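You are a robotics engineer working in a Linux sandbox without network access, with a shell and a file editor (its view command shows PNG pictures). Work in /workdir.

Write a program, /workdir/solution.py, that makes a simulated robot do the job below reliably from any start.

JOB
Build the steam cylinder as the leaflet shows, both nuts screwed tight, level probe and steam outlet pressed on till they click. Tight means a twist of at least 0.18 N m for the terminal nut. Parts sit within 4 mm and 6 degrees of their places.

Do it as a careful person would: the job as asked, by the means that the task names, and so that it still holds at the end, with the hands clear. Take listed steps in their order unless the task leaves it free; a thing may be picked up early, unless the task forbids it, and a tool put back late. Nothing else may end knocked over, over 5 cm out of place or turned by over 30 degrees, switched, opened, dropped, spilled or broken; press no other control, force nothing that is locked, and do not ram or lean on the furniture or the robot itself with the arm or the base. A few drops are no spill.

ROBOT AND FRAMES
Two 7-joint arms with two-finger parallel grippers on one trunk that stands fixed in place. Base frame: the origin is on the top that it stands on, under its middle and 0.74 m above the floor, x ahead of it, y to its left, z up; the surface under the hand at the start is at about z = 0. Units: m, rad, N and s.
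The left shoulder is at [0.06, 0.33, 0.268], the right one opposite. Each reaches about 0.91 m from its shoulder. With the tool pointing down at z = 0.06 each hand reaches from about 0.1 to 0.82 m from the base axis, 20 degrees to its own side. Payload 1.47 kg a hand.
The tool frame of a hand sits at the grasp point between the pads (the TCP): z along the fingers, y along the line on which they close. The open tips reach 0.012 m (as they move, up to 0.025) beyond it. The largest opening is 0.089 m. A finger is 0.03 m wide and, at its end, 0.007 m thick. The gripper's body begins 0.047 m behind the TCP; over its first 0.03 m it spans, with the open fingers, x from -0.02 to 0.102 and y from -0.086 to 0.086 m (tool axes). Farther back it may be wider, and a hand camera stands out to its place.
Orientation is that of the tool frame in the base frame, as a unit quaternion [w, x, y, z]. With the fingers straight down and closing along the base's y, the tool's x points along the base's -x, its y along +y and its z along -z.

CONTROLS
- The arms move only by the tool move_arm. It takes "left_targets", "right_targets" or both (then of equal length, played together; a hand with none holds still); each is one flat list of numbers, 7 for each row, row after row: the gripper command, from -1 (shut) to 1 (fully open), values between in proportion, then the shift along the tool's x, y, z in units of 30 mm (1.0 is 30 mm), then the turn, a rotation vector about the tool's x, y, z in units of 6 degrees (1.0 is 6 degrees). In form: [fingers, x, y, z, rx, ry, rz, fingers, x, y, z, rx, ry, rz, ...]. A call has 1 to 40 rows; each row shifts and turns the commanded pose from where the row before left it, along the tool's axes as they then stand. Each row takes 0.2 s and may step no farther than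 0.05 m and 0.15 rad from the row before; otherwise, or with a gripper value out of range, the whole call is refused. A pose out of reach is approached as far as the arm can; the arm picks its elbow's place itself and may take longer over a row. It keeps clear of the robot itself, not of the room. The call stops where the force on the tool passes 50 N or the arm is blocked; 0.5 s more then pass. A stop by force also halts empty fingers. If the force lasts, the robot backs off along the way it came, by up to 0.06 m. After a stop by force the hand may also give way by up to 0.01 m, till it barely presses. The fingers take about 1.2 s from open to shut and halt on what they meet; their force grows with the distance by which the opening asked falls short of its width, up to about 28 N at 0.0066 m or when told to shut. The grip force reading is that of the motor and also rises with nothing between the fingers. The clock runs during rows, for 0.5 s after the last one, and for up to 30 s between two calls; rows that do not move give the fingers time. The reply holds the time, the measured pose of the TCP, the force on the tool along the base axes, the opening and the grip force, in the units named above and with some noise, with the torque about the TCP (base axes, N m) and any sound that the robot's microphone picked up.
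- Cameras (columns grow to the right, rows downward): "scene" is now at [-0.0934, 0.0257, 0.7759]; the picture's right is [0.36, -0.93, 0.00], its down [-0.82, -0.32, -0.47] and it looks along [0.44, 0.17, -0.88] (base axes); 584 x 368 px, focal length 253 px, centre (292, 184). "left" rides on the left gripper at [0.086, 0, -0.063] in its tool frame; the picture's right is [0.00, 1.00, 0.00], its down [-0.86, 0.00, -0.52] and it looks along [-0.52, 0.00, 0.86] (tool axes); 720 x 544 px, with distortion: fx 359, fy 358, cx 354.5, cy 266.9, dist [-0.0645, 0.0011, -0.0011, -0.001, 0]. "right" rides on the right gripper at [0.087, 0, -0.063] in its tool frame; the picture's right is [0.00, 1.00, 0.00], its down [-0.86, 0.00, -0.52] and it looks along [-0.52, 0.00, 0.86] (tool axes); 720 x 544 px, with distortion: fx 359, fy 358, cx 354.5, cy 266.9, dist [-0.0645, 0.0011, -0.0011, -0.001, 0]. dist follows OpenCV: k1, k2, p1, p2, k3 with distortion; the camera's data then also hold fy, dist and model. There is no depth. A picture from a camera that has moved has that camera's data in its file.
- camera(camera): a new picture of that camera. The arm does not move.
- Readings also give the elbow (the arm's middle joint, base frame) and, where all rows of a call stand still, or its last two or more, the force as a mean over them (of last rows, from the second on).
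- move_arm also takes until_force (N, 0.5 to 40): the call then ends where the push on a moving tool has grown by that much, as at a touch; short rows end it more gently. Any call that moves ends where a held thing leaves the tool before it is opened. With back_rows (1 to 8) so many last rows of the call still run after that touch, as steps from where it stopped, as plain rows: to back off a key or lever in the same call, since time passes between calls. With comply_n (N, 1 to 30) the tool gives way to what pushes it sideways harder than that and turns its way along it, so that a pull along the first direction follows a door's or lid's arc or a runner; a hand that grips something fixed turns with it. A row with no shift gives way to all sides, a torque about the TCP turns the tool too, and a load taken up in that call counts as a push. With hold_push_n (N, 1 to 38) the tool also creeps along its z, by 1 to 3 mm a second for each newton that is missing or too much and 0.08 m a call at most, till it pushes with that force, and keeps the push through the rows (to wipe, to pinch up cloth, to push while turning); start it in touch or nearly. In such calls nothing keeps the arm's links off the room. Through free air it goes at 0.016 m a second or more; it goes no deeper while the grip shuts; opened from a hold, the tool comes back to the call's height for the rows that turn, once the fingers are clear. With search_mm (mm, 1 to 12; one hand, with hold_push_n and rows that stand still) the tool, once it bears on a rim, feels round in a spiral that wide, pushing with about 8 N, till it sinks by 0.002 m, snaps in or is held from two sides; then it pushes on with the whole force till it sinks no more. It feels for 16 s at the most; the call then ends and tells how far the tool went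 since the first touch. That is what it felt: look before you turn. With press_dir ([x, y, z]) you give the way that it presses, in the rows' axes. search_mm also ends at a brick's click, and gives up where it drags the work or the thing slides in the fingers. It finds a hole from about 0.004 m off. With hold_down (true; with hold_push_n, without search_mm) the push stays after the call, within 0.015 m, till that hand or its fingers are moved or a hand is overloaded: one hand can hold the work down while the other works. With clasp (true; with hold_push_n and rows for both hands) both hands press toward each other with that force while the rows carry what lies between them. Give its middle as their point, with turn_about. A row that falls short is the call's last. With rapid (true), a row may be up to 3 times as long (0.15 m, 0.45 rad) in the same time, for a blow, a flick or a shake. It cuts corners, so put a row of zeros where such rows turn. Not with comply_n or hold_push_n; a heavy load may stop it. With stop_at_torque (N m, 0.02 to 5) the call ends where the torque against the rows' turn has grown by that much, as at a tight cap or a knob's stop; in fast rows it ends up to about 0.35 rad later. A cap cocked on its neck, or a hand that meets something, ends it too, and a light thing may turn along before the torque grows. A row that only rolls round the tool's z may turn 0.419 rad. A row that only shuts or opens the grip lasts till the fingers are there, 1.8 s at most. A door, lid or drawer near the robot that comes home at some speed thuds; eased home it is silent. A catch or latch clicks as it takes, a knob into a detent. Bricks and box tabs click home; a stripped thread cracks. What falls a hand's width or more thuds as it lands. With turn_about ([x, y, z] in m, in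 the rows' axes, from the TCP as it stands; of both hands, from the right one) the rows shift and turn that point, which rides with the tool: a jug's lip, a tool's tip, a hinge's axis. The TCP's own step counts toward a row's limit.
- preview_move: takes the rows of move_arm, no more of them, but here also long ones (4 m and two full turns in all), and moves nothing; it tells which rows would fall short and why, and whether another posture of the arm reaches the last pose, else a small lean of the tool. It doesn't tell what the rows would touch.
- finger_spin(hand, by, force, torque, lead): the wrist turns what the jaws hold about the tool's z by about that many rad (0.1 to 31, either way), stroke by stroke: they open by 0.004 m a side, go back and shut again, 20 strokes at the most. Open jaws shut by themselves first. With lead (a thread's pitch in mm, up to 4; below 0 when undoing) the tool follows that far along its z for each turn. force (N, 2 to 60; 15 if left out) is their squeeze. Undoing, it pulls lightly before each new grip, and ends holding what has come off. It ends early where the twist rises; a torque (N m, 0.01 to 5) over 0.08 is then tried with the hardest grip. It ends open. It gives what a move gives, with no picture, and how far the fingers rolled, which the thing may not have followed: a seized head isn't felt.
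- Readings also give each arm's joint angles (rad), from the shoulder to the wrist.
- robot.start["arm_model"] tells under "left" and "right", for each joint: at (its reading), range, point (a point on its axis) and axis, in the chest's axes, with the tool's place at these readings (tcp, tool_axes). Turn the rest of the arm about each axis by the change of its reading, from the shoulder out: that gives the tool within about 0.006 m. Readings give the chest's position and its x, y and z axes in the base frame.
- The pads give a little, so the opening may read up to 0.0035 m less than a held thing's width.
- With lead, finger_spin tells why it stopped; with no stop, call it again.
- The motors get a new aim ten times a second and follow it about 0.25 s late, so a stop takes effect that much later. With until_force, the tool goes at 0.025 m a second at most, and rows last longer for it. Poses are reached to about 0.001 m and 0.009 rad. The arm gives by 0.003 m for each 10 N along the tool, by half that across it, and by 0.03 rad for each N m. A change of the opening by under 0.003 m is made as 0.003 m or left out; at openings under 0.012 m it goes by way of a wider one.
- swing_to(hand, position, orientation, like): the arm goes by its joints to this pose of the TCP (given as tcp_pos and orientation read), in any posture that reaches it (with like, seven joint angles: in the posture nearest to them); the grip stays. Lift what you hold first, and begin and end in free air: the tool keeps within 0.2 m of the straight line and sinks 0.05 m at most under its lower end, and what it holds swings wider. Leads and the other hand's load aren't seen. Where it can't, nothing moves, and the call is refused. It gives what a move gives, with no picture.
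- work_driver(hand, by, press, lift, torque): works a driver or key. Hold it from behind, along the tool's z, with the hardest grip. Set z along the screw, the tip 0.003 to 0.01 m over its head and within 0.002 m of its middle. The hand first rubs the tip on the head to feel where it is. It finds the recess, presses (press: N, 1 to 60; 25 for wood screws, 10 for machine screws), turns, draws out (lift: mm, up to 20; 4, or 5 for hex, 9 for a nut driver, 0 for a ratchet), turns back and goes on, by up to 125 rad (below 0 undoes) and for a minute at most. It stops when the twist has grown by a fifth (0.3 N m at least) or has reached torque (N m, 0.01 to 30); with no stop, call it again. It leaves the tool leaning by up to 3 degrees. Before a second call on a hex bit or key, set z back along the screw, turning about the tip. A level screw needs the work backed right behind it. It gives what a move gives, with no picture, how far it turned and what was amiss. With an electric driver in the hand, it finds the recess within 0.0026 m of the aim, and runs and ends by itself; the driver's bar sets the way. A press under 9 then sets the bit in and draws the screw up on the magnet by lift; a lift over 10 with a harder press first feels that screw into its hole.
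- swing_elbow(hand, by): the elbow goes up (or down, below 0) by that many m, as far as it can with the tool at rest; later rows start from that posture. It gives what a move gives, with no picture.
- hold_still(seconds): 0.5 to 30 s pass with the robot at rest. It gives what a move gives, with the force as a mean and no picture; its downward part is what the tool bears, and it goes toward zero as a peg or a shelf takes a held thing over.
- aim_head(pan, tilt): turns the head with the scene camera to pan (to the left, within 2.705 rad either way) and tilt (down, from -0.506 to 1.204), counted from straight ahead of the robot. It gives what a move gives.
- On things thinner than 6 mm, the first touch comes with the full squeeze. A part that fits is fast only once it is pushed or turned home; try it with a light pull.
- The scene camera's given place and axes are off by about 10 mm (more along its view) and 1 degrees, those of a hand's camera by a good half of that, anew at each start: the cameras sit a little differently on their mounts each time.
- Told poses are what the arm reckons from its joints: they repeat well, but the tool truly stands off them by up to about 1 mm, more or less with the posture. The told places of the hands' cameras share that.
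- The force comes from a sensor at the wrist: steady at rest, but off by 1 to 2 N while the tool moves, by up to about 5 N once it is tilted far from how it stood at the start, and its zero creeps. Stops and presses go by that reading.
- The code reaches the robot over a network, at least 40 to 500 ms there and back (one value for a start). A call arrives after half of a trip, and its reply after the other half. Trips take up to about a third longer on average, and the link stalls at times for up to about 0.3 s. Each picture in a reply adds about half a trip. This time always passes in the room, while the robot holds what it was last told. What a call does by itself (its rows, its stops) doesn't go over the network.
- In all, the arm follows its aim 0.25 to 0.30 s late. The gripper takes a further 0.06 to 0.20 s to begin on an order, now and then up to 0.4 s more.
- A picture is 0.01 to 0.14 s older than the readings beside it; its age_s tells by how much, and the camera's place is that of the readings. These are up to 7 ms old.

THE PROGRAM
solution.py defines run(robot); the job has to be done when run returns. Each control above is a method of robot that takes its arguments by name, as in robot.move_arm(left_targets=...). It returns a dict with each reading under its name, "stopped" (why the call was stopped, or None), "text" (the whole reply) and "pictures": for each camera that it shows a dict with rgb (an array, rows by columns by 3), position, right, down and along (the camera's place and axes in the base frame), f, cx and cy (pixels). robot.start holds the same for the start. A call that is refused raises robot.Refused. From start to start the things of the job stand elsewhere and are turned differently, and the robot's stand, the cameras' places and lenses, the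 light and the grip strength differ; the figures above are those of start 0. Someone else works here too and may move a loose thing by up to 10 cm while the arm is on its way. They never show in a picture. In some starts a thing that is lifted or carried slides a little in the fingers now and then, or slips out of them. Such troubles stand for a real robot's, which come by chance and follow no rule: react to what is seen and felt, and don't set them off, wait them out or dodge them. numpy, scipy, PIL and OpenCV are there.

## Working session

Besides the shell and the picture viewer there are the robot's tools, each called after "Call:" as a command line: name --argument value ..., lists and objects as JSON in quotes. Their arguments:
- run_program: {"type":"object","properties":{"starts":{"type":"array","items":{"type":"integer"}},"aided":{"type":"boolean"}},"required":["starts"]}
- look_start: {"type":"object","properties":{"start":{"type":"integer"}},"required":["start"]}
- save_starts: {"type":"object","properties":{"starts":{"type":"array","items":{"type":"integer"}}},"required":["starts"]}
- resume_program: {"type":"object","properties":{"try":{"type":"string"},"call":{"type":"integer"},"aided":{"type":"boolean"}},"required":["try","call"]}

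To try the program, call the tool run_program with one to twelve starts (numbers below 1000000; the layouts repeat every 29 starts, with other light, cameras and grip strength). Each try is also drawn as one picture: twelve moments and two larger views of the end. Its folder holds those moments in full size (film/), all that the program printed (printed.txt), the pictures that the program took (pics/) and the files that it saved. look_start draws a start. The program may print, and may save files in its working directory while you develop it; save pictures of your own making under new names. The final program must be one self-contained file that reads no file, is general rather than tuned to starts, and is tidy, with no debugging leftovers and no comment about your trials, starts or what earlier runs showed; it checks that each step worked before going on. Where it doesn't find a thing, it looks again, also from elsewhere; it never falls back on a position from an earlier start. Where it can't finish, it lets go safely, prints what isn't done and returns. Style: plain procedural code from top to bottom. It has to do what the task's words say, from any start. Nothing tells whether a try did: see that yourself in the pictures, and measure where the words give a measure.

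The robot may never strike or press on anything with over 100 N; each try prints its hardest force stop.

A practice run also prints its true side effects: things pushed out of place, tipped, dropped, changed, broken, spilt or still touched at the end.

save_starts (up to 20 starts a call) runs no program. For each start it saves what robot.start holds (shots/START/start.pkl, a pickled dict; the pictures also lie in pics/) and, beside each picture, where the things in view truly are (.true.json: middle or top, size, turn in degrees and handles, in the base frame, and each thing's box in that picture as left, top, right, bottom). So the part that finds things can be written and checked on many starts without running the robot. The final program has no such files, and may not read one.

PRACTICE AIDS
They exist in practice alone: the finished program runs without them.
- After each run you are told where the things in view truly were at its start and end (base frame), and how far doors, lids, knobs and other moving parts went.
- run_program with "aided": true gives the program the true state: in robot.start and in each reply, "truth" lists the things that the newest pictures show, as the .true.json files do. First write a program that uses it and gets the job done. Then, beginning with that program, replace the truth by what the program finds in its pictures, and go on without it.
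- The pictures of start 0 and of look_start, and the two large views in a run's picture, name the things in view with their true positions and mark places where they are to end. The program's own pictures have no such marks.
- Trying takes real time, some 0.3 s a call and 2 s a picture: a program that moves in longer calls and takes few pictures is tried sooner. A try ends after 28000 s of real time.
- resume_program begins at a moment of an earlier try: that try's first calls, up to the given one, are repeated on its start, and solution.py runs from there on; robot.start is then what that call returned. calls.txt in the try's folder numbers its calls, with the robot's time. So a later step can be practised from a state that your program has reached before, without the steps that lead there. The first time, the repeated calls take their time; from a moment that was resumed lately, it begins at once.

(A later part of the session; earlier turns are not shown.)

```bash
cd /workdir; cat src/e_vision.py src/f_find.py
```

```text
# ---------------------------------------------------------------- measuring in pictures

MOUNT = {hand: np.eye(4) for hand in HANDS}  # true camera pose in the frame of the told one
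WHITE = {}                                   # the shell's colour as each camera sees it


def edge_field(image, blur):
    """For each pixel a complex number: twice the angle of the edge there, and how clear it is."""
    smooth = cv2.GaussianBlur(image, (0, 0), blur)
    across, down = cv2.Sobel(smooth, -1, 1, 0) / 8, cv2.Sobel(smooth, -1, 0, 1) / 8
    xx, yy, xy = (cv2.GaussianBlur(p.sum(axis=2), (0, 0), blur) for p in (across ** 2, down ** 2, across * down))
    floor = (0.035 * smooth.mean(axis=2) + 1.5) ** 2 / blur
    return ((xx - yy + 2j * xy) / (xx + yy + floor)).astype(np.complex64)


def make_view(hand, picture, tool, opening):
    told = shift(*picture["position"])
    told[:3, :3] = Rotation.from_matrix(np.array([picture[k] for k in ("right", "down", "along")]).T).as_matrix()
    image = picture["rgb"].astype(np.float32)
    return {"hand": hand, "told": told, "tool": tool, "opening": opening, "lens": picture,
            "image": cv2.GaussianBlur(image, (0, 0), 0.7),
            "sharp": edge_field(image, 0.8), "soft": edge_field(image, 1.6)}


def look(hand):
    picture = call("camera", camera=hand)["pictures"][hand]
    return make_view(hand, picture, tool_pose(hand), reading(hand, "gripper_width"))


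def camera_pose(view):
    return view["told"] @ MOUNT[view["hand"]]


def project(view, points, pose=np.eye(4)):
    """Pixels of a body's points; given many poses of the body, a row of them for each."""
    lens, pose = view["lens"], inverse(camera_pose(view)) @ pose
    x, y, depth = np.moveaxis(points @ pose[..., :3, :3].swapaxes(-1, -2) + pose[..., None, :3, 3], -1, 0)
    x, y = x / np.maximum(depth, 1e-3), y / np.maximum(depth, 1e-3)
    k1, k2, p1, p2, k3 = lens["dist"]
    square = np.minimum(x * x + y * y, 3)
    gain = 1 + square * (k1 + square * (k2 + square * k3))
    return np.stack([lens["f"] * (x * gain + 2 * p1 * x * y + p2 * (square + 2 * x * x)) + lens["cx"],
                     lens["fy"] * (y * gain + p1 * (square + 2 * y * y) + 2 * p2 * x * y) + lens["cy"]], axis=-1)


def in_picture(view, pixels):
    rows, columns = view["sharp"].shape
    return (pixels[..., 0] > 3) & (pixels[..., 0] < columns - 4) & (pixels[..., 1] > 3) & (pixels[..., 1] < rows - 4)


def in_sight(view, points, others):
    """Which base frame points are neither outside the picture nor behind the fingers or the others."""
    seen = in_picture(view, project(view, points))
    for solids, pose in [(fingers(view["opening"] + 0.0005), view["tool"])] + others:
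        back = inverse(pose)
        local, eye = apply(back, points[seen]), apply(back, camera_pose(view)[:3, 3])
        seen[seen] = ~np.any([hidden_by(solid, local, eye) for solid in solids], axis=0)
    return seen


def outline(view, solids, pose, others):
    """The body's edge points that the view shows, in the body's frame, and the edges' normals in the picture."""
    eye = apply(inverse(pose), camera_pose(view)[:3, 3])
    spacing = 4 * np.linalg.norm(eye - solids[0]["centre"]) / view["lens"]["f"]
    points, directions = map(np.vstack, zip(*[edges_of(s, spacing, eye) for s in solids if s["edges"]]))
    seen = in_sight(view, apply(pose, points), [(solids, pose)] + others)
    points, directions = points[seen], directions[seen]
    along = unit(project(view, points + 1e-4 * directions, pose) - project(view, points, pose))
    return points, np.c_[-along[:, 1], along[:, 0]]


def sample(image, pixels):
    column, row = np.moveaxis(np.rint(pixels).astype(int), -1, 0)
    return image[np.clip(row, 0, image.shape[0] - 1), np.clip(column, 0, image.shape[1] - 1)]


def agreement(view, field, pixels, normals):
    """Per point, from -1 to 1: whether the picture has an edge there that runs the same way."""
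    return (sample(view[field], pixels) * (normals[:, 0] - 1j * normals[:, 1]) ** 2).real * in_picture(view, pixels)


def edge_share(views, solids, pose, others, changes):
    """How well the body's edges match the pictures after each of these small changes of its pose."""
    total, count = 0, 5
    for view in views:
        points, normals = outline(view, solids, pose, others)
        keep = slice(None, None, 1 + len(points) // 150)
        total = total + agreement(view, "soft", project(view, points[keep], changes @ pose), normals[keep]).sum(axis=1)
        count += len(points[keep])
    return total / count


def scan(views, solids, pose, span, others, plane=np.eye(3)[:2]):
    """Slides the body in the plane, up to span either way, to where its edges match best. Gives score and pose."""
    nearest = min(np.linalg.norm(camera_pose(view)[:3, 3] - pose[:3, 3]) for view in views)
    steps = np.linspace(-span, span, 2 * int(span / (0.008 * nearest)) + 3)
    changes = nudge(np.array(list(product(steps, steps))) @ np.c_[plane, 0 * plane])
    scores = edge_share(views, solids, pose, others, changes)
    return scores.max(), changes[np.argmax(scores)] @ pose


def nearest_edges(view, pixels, normals, reach):
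    """How far along each normal the picture's edge lies, and how much to trust it."""
    steps = np.arange(-reach - 1, reach + 1.01, 0.5)
    places = pixels[:, None] + steps[:, None] * normals[:, None]
    profile = np.stack([map_coordinates(channel, [places[..., 1], places[..., 0]], order=1, mode="nearest")
                        for channel in np.moveaxis(view["image"], -1, 0)], axis=-1)
    slope = np.linalg.norm(profile[:, 2:] - profile[:, :-2], axis=2)
    before, at, after, steps = slope[:, :-2], slope[:, 1:-1], slope[:, 2:], steps[2:-2]
    merit = np.sqrt(at) * (at > before) * (at >= after) * np.exp(-(steps / reach) ** 2)
    peak = np.arange(len(pixels)), np.argmax(merit, axis=1)
    bend = np.minimum(before[peak] - 2 * at[peak] + after[peak], -1e-6)
    found = steps[peak[1]] + np.clip(0.25 * (before[peak] - after[peak]) / bend, -0.3, 0.3)
    clear = agreement(view, "sharp", pixels + found[:, None] * normals, normals)
    return found, np.maximum(clear, 0) * (merit[peak] > 0)


def adjust(views, things, poses_for, spreads, others, reaches=(5, 3, 2, 2)):
    """Finds the values, each within about its spread of zero, for which the things' edges fit the views.

    Each thing is a list of solids, and poses_for(values, view) lists their poses. Gives the values and a score up to 1.
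    """
    spreads = np.array(spreads, float)
    scaled, score = np.zeros(len(spreads)), 0.0
    for reach in reaches:
        gaps, trusts, slopes = [], [], []
        for view in views:
            posed = list(zip(things, poses_for(scaled * spreads, view)))
            varied = np.array([poses_for((scaled + 0.01 * way) * spreads, view) for way in np.eye(len(spreads))])
            for k, (solids, pose) in enumerate(posed):
                points, normals = outline(view, solids, pose, others + posed[:k] + posed[k + 1:])
                pixels = project(view, points, pose)
                gap, trust = nearest_edges(view, pixels, normals, reach)
                gaps.append(gap)
                trusts.append(trust)
                slopes.append(((project(view, points, varied[:, k]) - pixels) * normals).sum(axis=2).T / 0.01)
        gaps, trusts, slopes = np.concatenate(gaps), np.concatenate(trusts), np.vstack(slopes)
        step = np.zeros(len(spreads))
        for _ in range(6):
            weighted = slopes.T * (trusts / (1 + ((gaps - slopes @ step) / (0.3 * reach)) ** 2))
            step = np.linalg.solve(weighted @ slopes + np.eye(len(spreads)), weighted @ gaps - scaled)
        scaled = scaled + step
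        score = (trusts * np.exp(-((gaps - slopes @ step) / 0.9) ** 2)).sum() / (len(gaps) + 5)
    return scaled * spreads, score


def refine(views, solids, pose, spreads, others, frame=None):
    """Fits a body's pose; spreads are three shifts in mm and three turns in degrees, along the frame's axes."""
    frame = shift(*apply(pose, solids[0]["centre"])) if frame is None else frame
    rest = inverse(frame) @ pose
    spreads = np.r_[np.array(spreads[:3]) / 1000, np.radians(spreads[3:])]
    values, score = adjust(views, [solids], lambda values, view: [frame @ nudge(values) @ rest], spreads, others)
    return score, frame @ nudge(values) @ rest


def follow(views, solids, pose, span, spreads, others):
    """Finds a body that has shifted sideways by up to span. Gives score and pose."""
    return refine(views, solids, scan(views, solids, pose, span, others)[1], spreads, others)

# ---------------------------------------------------------------- finding the parts

SCENE = {name: shift(z=-2) for name in ("board", "shell", "leaflet")}  # their poses; out of the way until found
BUILT = []   # solids of the cylinder as far as it is built
LOOSE = []   # the parts still to be fitted: {"kind", "pose"}

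RANDOM = np.random.default_rng(0)
TURNS = np.array([about_z(angle) for angle in range(0, 360, 15)])
CERTAIN, SURE, PLAUSIBLE = 0.42, 0.3, 0.2                 # scores of a fit
LEVEL, TIPPED = (3, 3, 0.7, 0.1, 0.1, 4), (3, 3, 2, 5, 5, 5)  # how far a fit may stray, in mm and degrees


def bodies(*without):
    """Everything known that can hide or obstruct a part, as solids and pose."""
    return [(BUILT, SCENE["shell"]), (SOLIDS["board"], SCENE["board"]), (SOLIDS["leaflet"], SCENE["leaflet"])] + [
        (SOLIDS[part["kind"]], part["pose"]) for part in LOOSE if not any(part is other for other in without)]


def surface(solids, spacing=0.004):
    return np.vstack([edges_of(solid, spacing)[0] for solid in solids])


def middle(kind, pose):
    return apply(pose, SOLIDS[kind][0]["centre"])


def hangs(kind, pose):
    """Whether a flat part hangs or leans on something."""
    return kind in FLAT and 8 < tilt(pose) < 172


def rolls(pose):
    return 45 < tilt(pose) < 135


def blockers(views, point, reach, without=None):
    """Those solids that lie near enough to the lines of sight to hide something within reach of the point."""
    lines = np.vstack([np.linspace(point, camera_pose(view)[:3, 3], 40) for view in views])
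    near = [([solid for solid in solids if distance_to(solid, apply(inverse(pose), lines)).min() < reach + 0.006], pose)
            for solids, pose in bodies(without)]
    return [body for body in near if body[0]]


def coloured(view, kind, pixels):
    red, green, blue = np.moveaxis(np.log((sample(view["image"], pixels) + 1) / WHITE[view["hand"]]), -1, 0)
    values, ranges = np.stack([red - green, blue - green, green], axis=-1)[..., None, :], np.array(COLOURS[kind])
    return ((values > ranges[..., 0]) & (values < ranges[..., 1])).all(axis=-1).any(axis=-1)


def colour_share(views, kind, pose, others, changes=np.eye(4)):
    """How much of the part would show its colour at this pose, or after each of these small changes of it."""
    if kind not in COLOURS:
        return 1.0

    def share(solid, unseen):
        core = dict(solid, size=np.maximum(solid["size"] - 0.003, 0.001))
        if core["round"] and core["hole"]:
            core["hole"] += 0.003
        points = surface([core])
        points = points[::1 + len(points) // 100]
        shown = [(view, points[in_sight(view, apply(pose, points), others)]) for view in views]
        hits = np.hstack([coloured(view, kind, project(view, seen, changes @ pose)) for view, seen in shown])
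        return (hits.sum(axis=-1) + unseen) / (hits.shape[-1] + 1)

    # Only its peg tells the strainer's ends apart.
    pegs = [share(solid, 1) for solid in SOLIDS[kind] if solid["name"] == "peg"]
    return np.min([share(SOLIDS[kind][0], 0)] + pegs, axis=0)


def resting(kind, point, level, part_tilt, part_heading):
    """The pose of a part that rests on this level with its middle over the point."""
    pose = about_z(part_heading) @ about_y(part_tilt)
    lowest = apply(pose, surface(SOLIDS[kind], 0.002))[:, 2].min()
    return shift(*(point[:2] - middle(kind, pose)[:2]), level - lowest) @ pose


def supports():
    """What a part can lie on besides the table, as solids and pose."""
    return [([solid for solid in SOLIDS["board"] if solid["edges"]], SCENE["board"]), (BUILT, SCENE["shell"])]


def levels_near(point):
    """Heights of the surfaces near the point that a part could rest on."""
    aloft = int(point[2] > ON_CYLINDER)
    solids, pose = supports()[aloft]
    local = apply(inverse(pose), point)
    levels = [top_of(solid) for solid in solids if aloft * ON_CYLINDER < top_of(solid) < LID_TOP + 0.003
              and distance_to(solid, np.array([[*local[:2], solid["centre"][2]]]))[0] < 0.03 + 0.05 * aloft]
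    if not levels or (abs(local[:2]) > SOLIDS["board"][0]["size"][:2] - 0.02).any():
        levels.append(0.0)
    return sorted(set(np.round(levels, 4)))


def rests_near(kind, point):
    """Poses in which the part could rest near the point, each with how far its fit may stray."""
    stands = apply(SCENE["board"], HOLDERS["electrode"])
    if kind == "electrode" and np.linalg.norm(stands[:, :2] - point[:2], axis=1).min() < 0.012:
        stand = shift(*point[:2], BOARD_TOP) @ about_z(heading(SCENE["board"][:3, 1]))
        return [(stand @ about_y(lean), (3, 3, 0.5, 1, 0.3, 1)) for lean in np.arange(-2.4, 2.5, 0.8)]
    level_rests, edge_rests = RESTS[kind]
    levels, rests, axis = levels_near(point), [], shift(*point[:2])
    for level in levels:
        for part_tilt, step in level_rests + (edge_rests if level < levels[-1] else ()):
            first = resting(kind, point, level, part_tilt, 0)
            spreads = LEVEL if (part_tilt, step) in level_rests else TIPPED
            angles = range(0, 360 if part_tilt else SYMMETRY.get(kind, 360), step)
            rests += [(axis @ about_z(angle) @ inverse(axis) @ first, spreads) for angle in angles]
    return rests


def support_gap(kind, pose):
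    """How far the part, at this pose, would float above its support; below zero it would sink into it."""
    points = apply(pose, surface(SOLIDS[kind], 0.003))
    gaps = [distance_to(solid, apply(inverse(frame), points)).min() for solids, frame in supports() for solid in solids]
    return min(points[:, 2].min(), *gaps)


def by_colour(views, kind, fit, others):
    """The fit, with its score lowered where its colour is wrong."""
    score, pose = fit
    return score * min(1, 0.4 + 1.2 * colour_share(views, kind, pose, others)), pose


def judged(views, kind, fit, others):
    """The fit of a loose part, with its score lowered where its colour or its support is wrong."""
    score, pose = by_colour(views, kind, fit, others)
    if kind != "electrode" or tilt(pose) > 10:
        score *= np.exp(-(max(0, abs(support_gap(kind, pose)) - 0.0015) / 0.003) ** 2)
    return score, pose


def weakest_match(views, solids, pose, others):
    """How well the body's edges match in the direction in which they do worst; a mere straight line fails this."""
    matched, count = 0, 2
    for view in views:
        points, normals = outline(view, solids, pose, others)
        weights = (unit(normals @ camera_pose(view)[:2, :2].T) @ TURNS[:12, :2, 0].T) ** 4
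        matched = matched + agreement(view, "sharp", project(view, points, pose), normals) @ weights
        count = count + weights.sum(axis=0)
    return (matched / count).min()


def ranked(fits):
    return sorted(fits, key=lambda fit: -fit[0])


def best(fits):
    return ranked(fits)[0]


def shaken(views, kind, pose, others):
    """The pose of a part that may lie askew: tries random changes of its pose and narrows them down round the best."""
    spread = np.diag([0.012] * 3 + [0.25] * 3) ** 2
    for _ in range(12):
        values = np.vstack([np.zeros(6), RANDOM.multivariate_normal(np.zeros(6), spread, 1000)])
        centre = shift(*middle(kind, pose))
        changes = centre @ nudge(values) @ inverse(centre)
        merits = (edge_share(views, SOLIDS[kind], pose, others, changes)
                  + colour_share(views, kind, pose, others, changes) / 2)
        elite = np.argsort(-merits)[:25]
        pose, apart = changes[elite[0]] @ pose, values[elite] - values[elite[0]]
        spread = 0.15 * spread + 0.7 * apart.T @ apart / len(apart)
    return pose


def turned_over(kind, pose):
    """The pose of the part when it lies the other way up, with its main solid in the same place."""
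    return pose @ shift(z=2 * SOLIDS[kind][0]["centre"][2]) @ about_y(180)


def which_way_up(views, kind, fit, others):
    """The fit, turned over if need be. A nut looks much the same either way up, but for the edge of its collar."""
    score, pose = fit
    if kind != "nut" or rolls(pose):
        return fit
    collar_down, collar_up = sorted((pose, turned_over(kind, pose)), key=tilt)
    _, collar_up = refine(views, SOLIDS[kind], collar_up, TIPPED, others)
    matches = []
    for view in views:
        points, normals = outline(view, [NUT_COLLAR], collar_up, others + [(SOLIDS[kind][:1], collar_up)])
        matches += list(agreement(view, "sharp", project(view, points, collar_up), normals))
    shows = sum(matches) / (len(matches) + 5) > 0.18
    return fit if shows == (tilt(pose) > 90) else (score, collar_up if shows else collar_down)


def identify(views, kind, point, span, part=None):
    """Finds how a part lies within span of the point; for a known part it tries harder. Gives score and pose."""
    views = [view for view in views if in_picture(view, project(view, point)).all()]
    if not views:
        return 0.0, None
    views, solids = sorted(views, key=lambda view: np.linalg.norm(camera_pose(view)[:3, 3] - point))[:3], SOLIDS[kind]
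    others = blockers(views, point, span + np.linalg.norm(surface(solids) - solids[0]["centre"], axis=1).max(), part)

    def fitted(judge, pose, spreads):
        score, pose = judge(views, kind, refine(views, solids, pose, spreads, others), others)
        return score if kind == "strainer" else min(score, 1.3 * weakest_match(views, solids, pose, others)), pose

    def merit(fit):
        """Of two poses that fit about equally well, the one that explains more edges is right."""
        return fit[0] * sum(len(outline(view, solids, fit[1], others)[0]) for view in views) ** 0.4

    rough = ranked(scan(views, solids, pose, span, others) + (spreads,) for pose, spreads in rests_near(kind, point))
    likely = ranked(judged(views, kind, fit[:2], others) + fit[2:] for fit in rough[:24])[:6]
    fit = max((fitted(judged, pose, spreads) for _, pose, spreads in likely), key=merit)
    if part is not None and fit[0] < CERTAIN:
        starts = [part["pose"], fit[1]] * 2 + [guess[1] for guess in likely]
        _, pose = max((fitted(by_colour, shaken(views, kind, pose, others), TIPPED) for pose in starts), key=merit)
        angles = range(0, SYMMETRY.get(kind, 1), 6)
        other = max((fitted(by_colour, pose @ about_z(angle), TIPPED) for angle in angles), key=merit)
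        if other[0] > SURE and merit(other) > 1.25 * merit(fit) and abs(support_gap(kind, other[1])) < 0.012:
            fit = other
    return fit if part is None else which_way_up(views, kind, fit, others)


def patches(views, kind, count):
    """The places on and round the board, and on the cylinder, where the kind's colour is thickest."""
    cell = 0.0025
    x, y = np.meshgrid(np.arange(-0.33, 0.385, cell), np.arange(-0.445, 0.445, cell))
    points = apply(SCENE["board"], np.c_[x.ravel(), y.ravel(), np.full(x.size, 0.024)])
    points[np.linalg.norm(points[:, :2] - SCENE["shell"][:2, 3], axis=1) < 0.078, 2] = LID_TOP + 0.007
    for view in views:
        view.setdefault("ground", in_sight(view, points, [(SOLIDS["shell"], SCENE["shell"])]))
    votes = (sum(coloured(view, kind, project(view, points)) & view["ground"] for view in views)
             / (sum(view["ground"] for view in views) + 0.3))
    inner, outer = PATCHES[kind]
    steps = np.arange(-int(1.6 * outer / cell), int(1.6 * outer / cell) + 1) * cell
    radius = np.hypot(steps, steps[:, None])
    inside, around = (radius >= inner) & (radius <= outer), radius > 1.3 * outer
    strength = cv2.filter2D(votes.reshape(x.shape), -1, inside / inside.sum() - 0.7 * around / around.sum()).ravel()
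    found = []
    while len(found) < count and strength.max() > 0.06:
        found.append(points[np.argmax(strength)])
        strength[np.linalg.norm(points - found[-1], axis=1) < 2 * outer] = 0
    return found


def coloured_room(views, kind):
    """The points over and round the board at which most of the views see the kind's colour."""
    points = apply(SCENE["board"], np.mgrid[-0.25:0.3:0.004, -0.445:0.445:0.004, 0:0.26:0.004].reshape(3, -1).T)
    votes = sum(coloured(view, kind, project(view, points)) for view in views)
    points, votes = points[votes >= 3], votes[votes >= 3]
    return points[votes > 0.7 * sum(in_sight(view, points, [(BUILT, SCENE["shell"])]) for view in views)]


def askew(views, kind):
    """Fits for a part that hangs or leans, from those of many random poses that best fill the room of its colour."""
    cloud, core, others = coloured_room(views, kind), surface(SOLIDS[kind][:1], 0.02), bodies()
    if len(cloud) < 20:
        return []
    turns = Rotation.random(80000, RANDOM).as_matrix()
    turns = turns[turns[:, 2, 2] > -0.2]
    places = RANDOM.choice(cloud, len(turns)) - (turns @ RANDOM.choice(core, len(turns))[..., None])[..., 0]
    gaps, _ = KDTree(cloud).query(core @ turns.swapaxes(1, 2) + places[:, None], distance_upper_bound=0.02)
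    fits = []
    for k in np.argsort(np.minimum(gaps, 0.02).sum(axis=1))[:5]:
        pose = shaken(views, kind, shift(*places[k]) @ turn(turn_vector(turns[k])), others)
        fits.append(by_colour(views, kind, refine(views, SOLIDS[kind], pose, TIPPED, others), others))
    return ranked(fits)[:2]


def leads(views, kind, count):
    """Scores and poses of what looks like such a part in these views, the most likely first."""
    def fits_at(places, span):
        return [fit for fit in ranked(identify(views, kind, place, span) for place in places) if fit[0] > 0.08]

    if kind in HOLDERS:
        yield from fits_at(apply(SCENE["board"], HOLDERS[kind]), 0.004)
    yield from fits_at(patches(views, "plate" if kind == "electrode" else kind, count + 3), SPANS.get(kind, 0.012))
    if kind in ("strainer", "bar", "gasket"):
        yield from askew(views, kind)


def find_shell(views):
    """Searches the whole work area for the shell's rim. Gives score and pose."""
    return best(scan(views, SOLIDS["shell"][:2], shift(x, y), 0.04, [])
                for x in np.arange(0.24, 0.53, 0.07) for y in np.arange(-0.2, 0.45, 0.07))


def find_leaflet(views):
    """Searches behind the board for the leaflet, which leans there. True if it is found."""
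    start = SCENE["board"] @ shift(0.188, 0.22, 0.005) @ about_y(30)
    score, pose = follow(views, SOLIDS["leaflet"], start, 0.07, (3, 3, 0.5, 0.1, 0.5, 2), [(BUILT, SCENE["shell"])])
    if score > SURE:
        SCENE["leaflet"] = pose
    return score > SURE


def fit_mount(hand, views, names):
    """Adjusts how the camera sits on the hand, together with the named things' places. Gives the score."""
    def poses(values):
        changes = values[6:].reshape(-1, 3)
        return [SCENE[name] @ nudge([x, y, 0, 0, 0, angle]) for name, (x, y, angle) in zip(names, changes)]

    def poses_for(values, view):
        return camera_pose(view) @ inverse(nudge(values)) @ inverse(camera_pose(view)) @ poses(values)

    spreads = [0.004] * 3 + [0.01] * 3 + [0.003, 0.003, 0.03] * len(names)
    values, score = adjust(views, [SOLIDS[name] for name in names], poses_for, spreads, [], (5, 4, 3, 3, 2, 2))
    MOUNT[hand] = MOUNT[hand] @ nudge(values)
    SCENE.update(zip(names, poses(values)))
    return score


def calibrate(hand, round_views, far_views):
    """Measures the camera's mount, the shell and the board from views round the shell and others. Gives the score."""
    rows, places = [], []
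    for view in round_views:
        _, pose = best(scan([view], SOLIDS["shell"], shift(z=z) @ SCENE["shell"], 0.024, [])
                       for z in np.linspace(-0.016, 0.016, 9))
        places.append(pose[:3, 3])
        rows.append(np.c_[-camera_pose(view)[:3, :3], np.eye(3)[:, :2]])
    rough = np.linalg.lstsq(np.vstack(rows), np.concatenate(places), rcond=None)[0]
    MOUNT[hand] = MOUNT[hand] @ shift(*rough[:3])
    SCENE["shell"] = shift(*rough[3:])
    score = fit_mount(hand, round_views, ["shell"])
    shell = [(SOLIDS["shell"], SCENE["shell"])]
    _, SCENE["board"] = best(scan(round_views, SOLIDS["board"], SCENE["shell"] @ about_z(angle), 0.006, shell)
                             for angle in np.arange(-5, 5.1, 0.5))
    fit_mount(hand, round_views + far_views, ["shell", "board"])
    rim = apply(SCENE["shell"], edges_of(tube(78.4, 148.9, 149), 0.01)[0])
    WHITE[hand] = np.median(np.vstack([sample(view["image"], project(view, rim)) for view in round_views]), axis=0)
    return score
```

```bash
cd /workdir; cat src/g_plan.py
```

```text
# ---------------------------------------------------------------- planning grasps

def site(z, width, depth, rank=0, y=0, turned=(0, 0, 0), least=5):
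    """A place for the pads, in mm; rank 0 is best.

    They close along its y. The tips pass it by depth, or by least when they lean.
    """
    return {"frame": shift(0, y / 1000, z / 1000) @ turn(np.radians(turned)), "width": width / 1000,
            "depth": depth / 1000, "least": min(least, depth) / 1000, "rank": rank}


ENDWAYS = (90, 0, 0)
SITES = {
    "strainer": [site(99, 12.8, 10), site(70, 30.2, 12, 2), site(44, 30.2, 12, 3), site(16, 30.2, 12, 4)],
    "electrode": [site(145, 5.7, 24, turned=(0, 0, 90)), site(145, 5.7, 24, 2), site(104, 13.3, 6, 4),
                  site(60, 60, 3, 5, least=2)],
    "bar": [site(5, 26, 3.5, turned=(0, 0, 90))] + [site(8, 26, 5, 1, y, (0, 0, 90)) for y in (-47, 47)]
    + [site(5, 26, 3.5, 3, y, (0, 0, 90)) for y in (-25, 25)],
    "gasket": [site(2.5, 8.4, 2, 0, y) for y in (71.4, -71.4)],
    "lid": [site(16, 24, 8, turned=(0, 0, angle)) for angle in range(0, 360, 15)],
    "washer": [site(2.4, 24, 4.5), site(3.8, 24, 4.5, 4, least=0)],
    "nut": [site(9, 25.6, 5), site(6, 25.6, 5, 1), site(12.5, 25.6, 5, 1), site(7, 14, 7, 3, turned=ENDWAYS)],
    "probe": [site(46, 16, 8), site(52, 16, 8, 2), site(18, 4.8, 6, 3, least=2), site(9, 4.8, 6, 4, least=2),
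              site(28, 55.8, 6, 4, turned=ENDWAYS)],
    "outlet": [site(36, 22.8, 9), site(10, 33.6, 9, 1), site(23, 45.8, 9, 3, turned=ENDWAYS)],
}
LEANS = (0, -15, -30, 15, 25, 33, -45, -68)
MOST_SLOPE = 0.28  # of the line on which the fingers close

# The tilts in which a part is laid down to be gripped anew, the one nearest to its seat first; and where.
STAGES = {"strainer": (0, 90), "electrode": (86,), "nut": (0, 90, 180), "probe": (90,), "outlet": (101, 0, 180)}
SPOTS = [(0.09, -0.36), (0.04, -0.36), (0.12, -0.33), (-0.125, -0.27), (-0.125, -0.2), (0.05, 0.14), (0.05, 0.22),
         (-0.125, -0.12), (0.12, -0.11), (0.05, 0.29), (-0.06, 0.28)]
RAILS = (-0.085, 0.19, 0.022)  # the gasket's holder

# How far above the board these may be let go, if the fingers stand out below them.
MOST_DROP = {"washer": 0.02, "gasket": 0.014}

# Round the board: table, wall and what stands beyond its two ends.
SURROUNDINGS = [box(-600, 600, -900, 900, -50, 0), box(385, 500, -900, 900, 0, 900), box(-170, 170, -900, -440, 0, 78),
                box(-170, 170, -900, -475, 0, 150), box(-200, 200, 440, 900, 0, 60)]
UNDER_RIM = [tube(81, 12, 133, hole=74)]  # this room cannot be reached from above
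TRUNK = [tube(55, 0, 800), tube(65, 0, 340, x=60, y=330), tube(65, 0, 340, x=60, y=-330)]
ROOMY, TIGHT, GROUND_GAP = 0.004, 0.001, 0.0012
TRAVEL_LEVEL, OVER_STUDS = 0.26, 0.205
FAILED = []  # hand and pose of the grasps and placements that have just failed


def shape(solids, pose=np.eye(4)):
    """Solids prepared for clearance checks."""
    return {"solids": solids, "points": apply(pose, surface(solids, 0.005)), "back": inverse(pose),
            "centres": np.array([solid["centre"] for solid in solids]),
            "sizes": np.array([solid["size"] for solid in solids])}


@lru_cache(maxsize=None)
def hand_shape(opening, closing_to=None):
    return shape(fingers(opening, closing_to) + HAND_BODY)


@lru_cache(maxsize=None)
def part_shape(kind):
    return shape(SOLIDS[kind])


def is_hooked(part):
    """Whether it is the gasket, hanging from a stud down over the shell's rim."""
    return part is not None and part["kind"] == "gasket" and tilt(part["pose"]) > 45


def obstacles(*without):
    """All that the hands must keep off, but for these parts."""
    fixed = SURROUNDINGS if any(map(is_hooked, without)) else SURROUNDINGS + UNDER_RIM
    return [shape(*body) for body in bodies(*without) + [(fixed, SCENE["board"]), (TRUNK, np.eye(4))]]


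def keeps_off(points, body, margin):
    """Whether all the points stay margin away from the body."""
    local = apply(body["back"], points)
    near = ((body["centres"] + body["sizes"] + margin > local.min(axis=0))
            & (body["centres"] - body["sizes"] - margin < local.max(axis=0)))
    return all(distance_to(body["solids"][k], local).min() >= margin for k in np.flatnonzero(near.all(axis=1)))


def is_clear(body, pose, room, margin):
    """Whether the body stays margin away from what is beside it and GROUND_GAP above what is under it."""
    pose = shift(z=max(margin - GROUND_GAP, 0)) @ pose
    points, back = apply(pose, body["points"]), inverse(pose)
    return (all(keeps_off(points, other, margin) for other in room)
            and all(keeps_off(apply(back, other["points"]), body, margin) for other in room))


def lean_of(tool):
    return np.degrees(np.arctan2(-tool[..., 2, 0], -tool[..., 2, 2]))


def outward_heading(hand, point):
    return heading(point[:2] - ROBOT["arms"][hand]["point"][0][:2])


def strain(hand, tool):
    """How awkward a pose is: the arm folded or stretched, the wrist rolled far, the hand leaning."""
    distance = np.linalg.norm(tool[:2, 3] - ROBOT["arms"][hand]["point"][0][:2])
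    roll = wrapped(heading(tool[:3, 1]) + 90 - outward_heading(hand, tool[:3, 3]))
    return 4 * abs(distance - 0.4) + abs(roll) / 360 + abs(lean_of(tool)) / 12 + 8 * abs(tool[2, 1])


def raised(tool, points, level):
    """The tool's pose, lifted until none of the points that ride with it is below level."""
    return shift(z=max(0, level - apply(tool, points)[:, 2].min())) @ tool


def is_possible(hand, tool, points):
    """Whether the arm can take this pose, with the points that ride on it well away from the other arm's shoulder."""
    from_shoulder = apply(tool, points) - ROBOT["arms"][other_hand(hand)]["point"][0]
    return np.linalg.norm(from_shoulder[:, :2], axis=1).min() > 0.15 and posture(hand, tool) is not None


def tops(hand, tool, points):
    """The possible poses at travelling height: straight above this one, then ever farther aside."""
    for distance, angle in [(0, 0), *product((0.06, 0.12), (180, 0, 90, -90))]:
        aside = apply(about_z(outward_heading(hand, tool[:3, 3]) + angle), [distance, 0, 0])
        top = shift(*aside) @ raised(tool, points, TRAVEL_LEVEL)
        if is_possible(hand, top, points):
            yield top


def in_reach(hand, tool, points, room):
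    """Whether the arm can come down to this pose with its forearm clear of the room."""
    if (any(hand == failed[0] and is_near(tool, failed[1], 0.05, 12) for failed in FAILED)
            or not is_possible(hand, tool, points)
            or not is_possible(hand, raised(shift(z=0.09) @ tool, points, OVER_STUDS + 0.025), points)
            or next(tops(hand, tool, points), None) is None):
        return False
    model = ROBOT["arms"][hand]
    elbow, wrist, axis = model["point"][3], model["point"][5], model["axis"][4]
    along = np.linspace(wrist, wrist + 0.8 * axis * (axis @ (elbow - wrist)), 8)
    forearm = apply(arm_chain(model, posture(hand, tool))[4], along)
    return all(keeps_off(forearm, other, 0.052) for other in room)


def turned_copies(kind, pose):
    """The poses in which the part looks just the same."""
    if kind not in SYMMETRY:
        pose = shift(*pose[:3, 3]) @ about_z(heading(pose[:3, 2])) @ about_y(tilt(pose))
    return pose @ TURNS[::SYMMETRY.get(kind, 15) // 15]


def fingerprint(pose):
    return (pose.round(4) + 0).tobytes()


def pad_points(place, lean, headroom):
    """Where on the pad the site may lie so that the pad's lower corner stays off the ground: across and depth."""
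    sine, cosine = np.sin(np.radians(lean)), np.cos(np.radians(lean))
    spare = headroom - GROUND_GAP - 0.0003 - 0.015 * abs(sine)
    options = [(across, min(place["depth"], (spare + across * sine) / cosine))
               for across in np.array([0, 4, -4, 8, -8, 11, -11]) / 1000]
    options = [(across, depth) for across, depth in options if depth >= (place["least"] if lean else 0)]
    options = options[:1] + [option for option in options[1:] if abs(option[0]) == 0.008]
    return options + [(across, depth / 2) for across, depth in options if not lean]


def grasps(kind, pose):
    """All ways to take the part, best first. Each has the tool's pose and the grip: the part in the tool's frame."""
    found, tried = [], set()
    bottom = apply(pose, part_shape(kind)["points"])[:, 2].min()
    levels = sorted(levels_near(middle(kind, pose)), key=lambda level: abs(level - bottom))[:2]
    levels += [0] * int(bottom > 0.03)
    places = [dict(place, depth=place["depth"] + 0.005 * hangs(kind, pose)) for place in SITES[kind]]
    for place, copy in product(places, turned_copies(kind, pose)):
        frame = copy @ place["frame"]
        pitch = np.degrees(np.arctan2(-frame[2, 0], frame[2, 2]))
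        facing = frame @ about_y(-pitch)
        if abs(frame[2, 1]) > MOST_SLOPE or fingerprint(facing) in tried:
            continue
        tried.add(fingerprint(facing))
        height = frame[2, 3] - abs(frame[2, 1]) * (place["width"] / 2 + 0.012)
        for lean in LEANS:
            for across, depth in {pad for level in levels for pad in pad_points(place, lean, height - level)}:
                pad = shift(across, 0, finger_reach(place["width"]) - depth)
                hold = pad @ about_y(lean - 180)
                tool, grip = facing @ inverse(hold), hold @ about_y(pitch) @ inverse(place["frame"])
                cost = place["rank"] + 150 * (place["depth"] - depth) + 150 * abs(across)
                found += [{"kind": kind, "hand": hand, "tool": tool, "grip": grip, "width": place["width"], "pad": pad,
                           "cost": cost + strain(hand, tool)} for hand in HANDS]
    return sorted(found, key=lambda grasp: grasp["cost"])


def load_points(grasp):
    """Points of the hand and of the part that it holds, in the tool's frame."""
    return np.vstack([hand_shape(grasp["width"])["points"], apply(grasp["grip"], part_shape(grasp["kind"])["points"])])


def opening_for(grasp, margin):
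    return grasp["width"] + 3 * margin + 0.002


def can_take(grasp, room, margin):
    """Whether the hand fits round the part, clear of the room, and the arm gets there."""
    part = [part_shape(grasp["kind"])]
    return (is_clear(hand_shape(opening_for(grasp, margin), grasp["width"]), grasp["tool"], room, margin)
            and is_clear(hand_shape(grasp["width"] + 0.002), inverse(grasp["grip"]), part, 0.0002)
            and in_reach(grasp["hand"], grasp["tool"], load_points(grasp), room))


def is_flimsy(grasp):
    """Whether only a corner of the pads holds a nut; that will do to turn it over on the spot, but not to carry it."""
    return grasp["kind"] == "nut" and lean_of(grasp["tool"]) < -50


def goal_at(kind, pose, lowest_lean, highest_lean):
    return {"pose": pose, "copies": turned_copies(kind, pose), "leans": (lowest_lean, highest_lean)}


def placements(grasp, goal, room):
    """Poses of the tool that bring the part to the goal and leave the hand room to open, best first."""
    opened = hand_shape(grasp["width"] + 0.007, grasp["width"])
    tools, (lowest, highest) = goal["copies"] @ inverse(grasp["grip"]), goal["leans"]
    tools = tools[(abs(tools[:, 2, 1]) < MOST_SLOPE) & (lean_of(tools) > lowest) & (lean_of(tools) < highest)]
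    if is_flimsy(grasp):
        tools = [tool for tool in tools if is_near(tool, grasp["tool"], 0.06, 95)]
    for margin, low in product((ROOMY, 0.0005), sorted(tools, key=lambda tool: strain(grasp["hand"], tool))):
        tool = raised(low, opened["points"], BOARD_TOP + GROUND_GAP + 0.0003)
        if (tool[2, 3] - low[2, 3] < MOST_DROP.get(grasp["kind"], 0.009) and is_clear(opened, tool, room, margin)
                and in_reach(grasp["hand"], tool, load_points(grasp), room)):
            yield tool


def transfers(kind, pose, goals, room, margins):
    """Each grasp that can bring the part from this pose to one of the goals, with that goal."""
    reached = {}
    for margin, grasp in product(margins, grasps(kind, pose)):
        key = (grasp["hand"], fingerprint(grasp["grip"]), is_flimsy(grasp) and fingerprint(grasp["tool"]))
        if key not in reached:
            reached[key] = next((goal for goal in goals if next(placements(grasp, goal, room), None) is not None), None)
        if reached[key] and (margin >= ROOMY or lean_of(grasp["tool"]) > -40) and can_take(grasp, room, margin):
            yield dict(grasp, opening=opening_for(grasp, margin)), reached[key]


def free_spots(kind, part_tilt, room):
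    """Goals on the board where the part can be laid down in this tilt."""
    steepest = 56 if kind == "gasket" else 46
    headings = (0, 90) if kind == "bar" else (0,) if part_tilt % 180 == 0 else (45, 75, 100)
    for spot, angle in product([(x, y, BOARD_TOP) for x, y in SPOTS] + [RAILS] * (kind == "gasket"), headings):
        pose = resting(kind, apply(SCENE["board"], spot), spot[2], part_tilt, angle)
        if is_clear(part_shape(kind), shift(z=0.002) @ pose, room, 0.012):
            yield goal_at(kind, pose, -steepest, steepest)


def plans(part, seat, room):
    """Grasps with their goals: the seat if that can be done at once, else a spot from which to go on."""
    kind = part["kind"]
    yield from transfers(kind, part["pose"], [seat], room, (ROOMY, TIGHT))
    known = [seat]
    for part_tilt in STAGES.get(kind, (0,)):
        onward = list(known)
        spots = (spot for spot in free_spots(kind, part_tilt, room)
                 if np.linalg.norm((spot["pose"] - part["pose"])[:3, 3]) > 0.01
                 and any(transfers(kind, spot["pose"], onward, room, (0.006,))))
        while some := list(islice(spots, 3)):
            yield from transfers(kind, part["pose"], some, room, (ROOMY, TIGHT))
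            known += some


def ways_out(kind, pose, room):
    """The directions in which the part is free to slide or roll, those first that lead to the most open place."""
    ways, body = [], part_shape(kind)
    apart = [other for other in room if is_clear(body, shift(z=0.003) @ pose, [other], -0.002)]
    for way in (about_z(heading(pose[:3, 2])) @ TURNS[6::12] if rolls(pose) else TURNS[::3])[:, :3, 0]:
        ends = [shift(*(way * distance)) @ pose for distance in np.arange(0.01, 0.065, 0.01)]
        free = list(takewhile(lambda end: is_clear(body, shift(z=0.003) @ end, apart, 0), ends))
        if len(free) > 1:
            openness = sum(can_take(grasp, room, ROOMY) for grasp in grasps(kind, free[-1])[:240:3])
            ways.append((openness, way, len(free) * 0.01))
    return [way[1:] for way in ranked(ways) if way[0]]


def drags(kind, pose, room):
    """Ways to draw the part out by the shut fingertips on its top: the hand, its two poses and the part's new one."""
    crown = np.r_[middle(kind, pose)[:2], apply(pose, part_shape(kind)["points"])[:, 2].max()]
    crowns = [crown] + [crown + side * pose[:3, 2] for side in (-0.03, 0.03) if kind == "strainer"]
    ways, shut = ways_out(kind, pose, room), hand_shape(0)
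    for (way, distance), lean, crown, side, hand in product(ways, (0, 15, 30, 45), crowns, (-1, 1), HANDS):
        corner = hand_pose(crown + 0.005 * way, heading(way) + 90 + 90 * side, side * lean)
        start = corner @ shift(-0.015 * side, 0, -finger_reach(0))
        stroke = way * min(distance, 0.04)
        lag = stroke / 2 * rolls(pose)
        end = shift(*stroke[:2], -np.linalg.norm(lag) * np.tan(np.radians(lean))) @ start
        if all(is_clear(shut, shift(z=-0.002) @ tool, room, TIGHT) and in_reach(hand, tool, shut["points"], room)
               for tool in poses_between(start, end, 0.02)):
            yield hand, start, shift(*stroke) @ start, shift(*(stroke - lag)) @ pose
```

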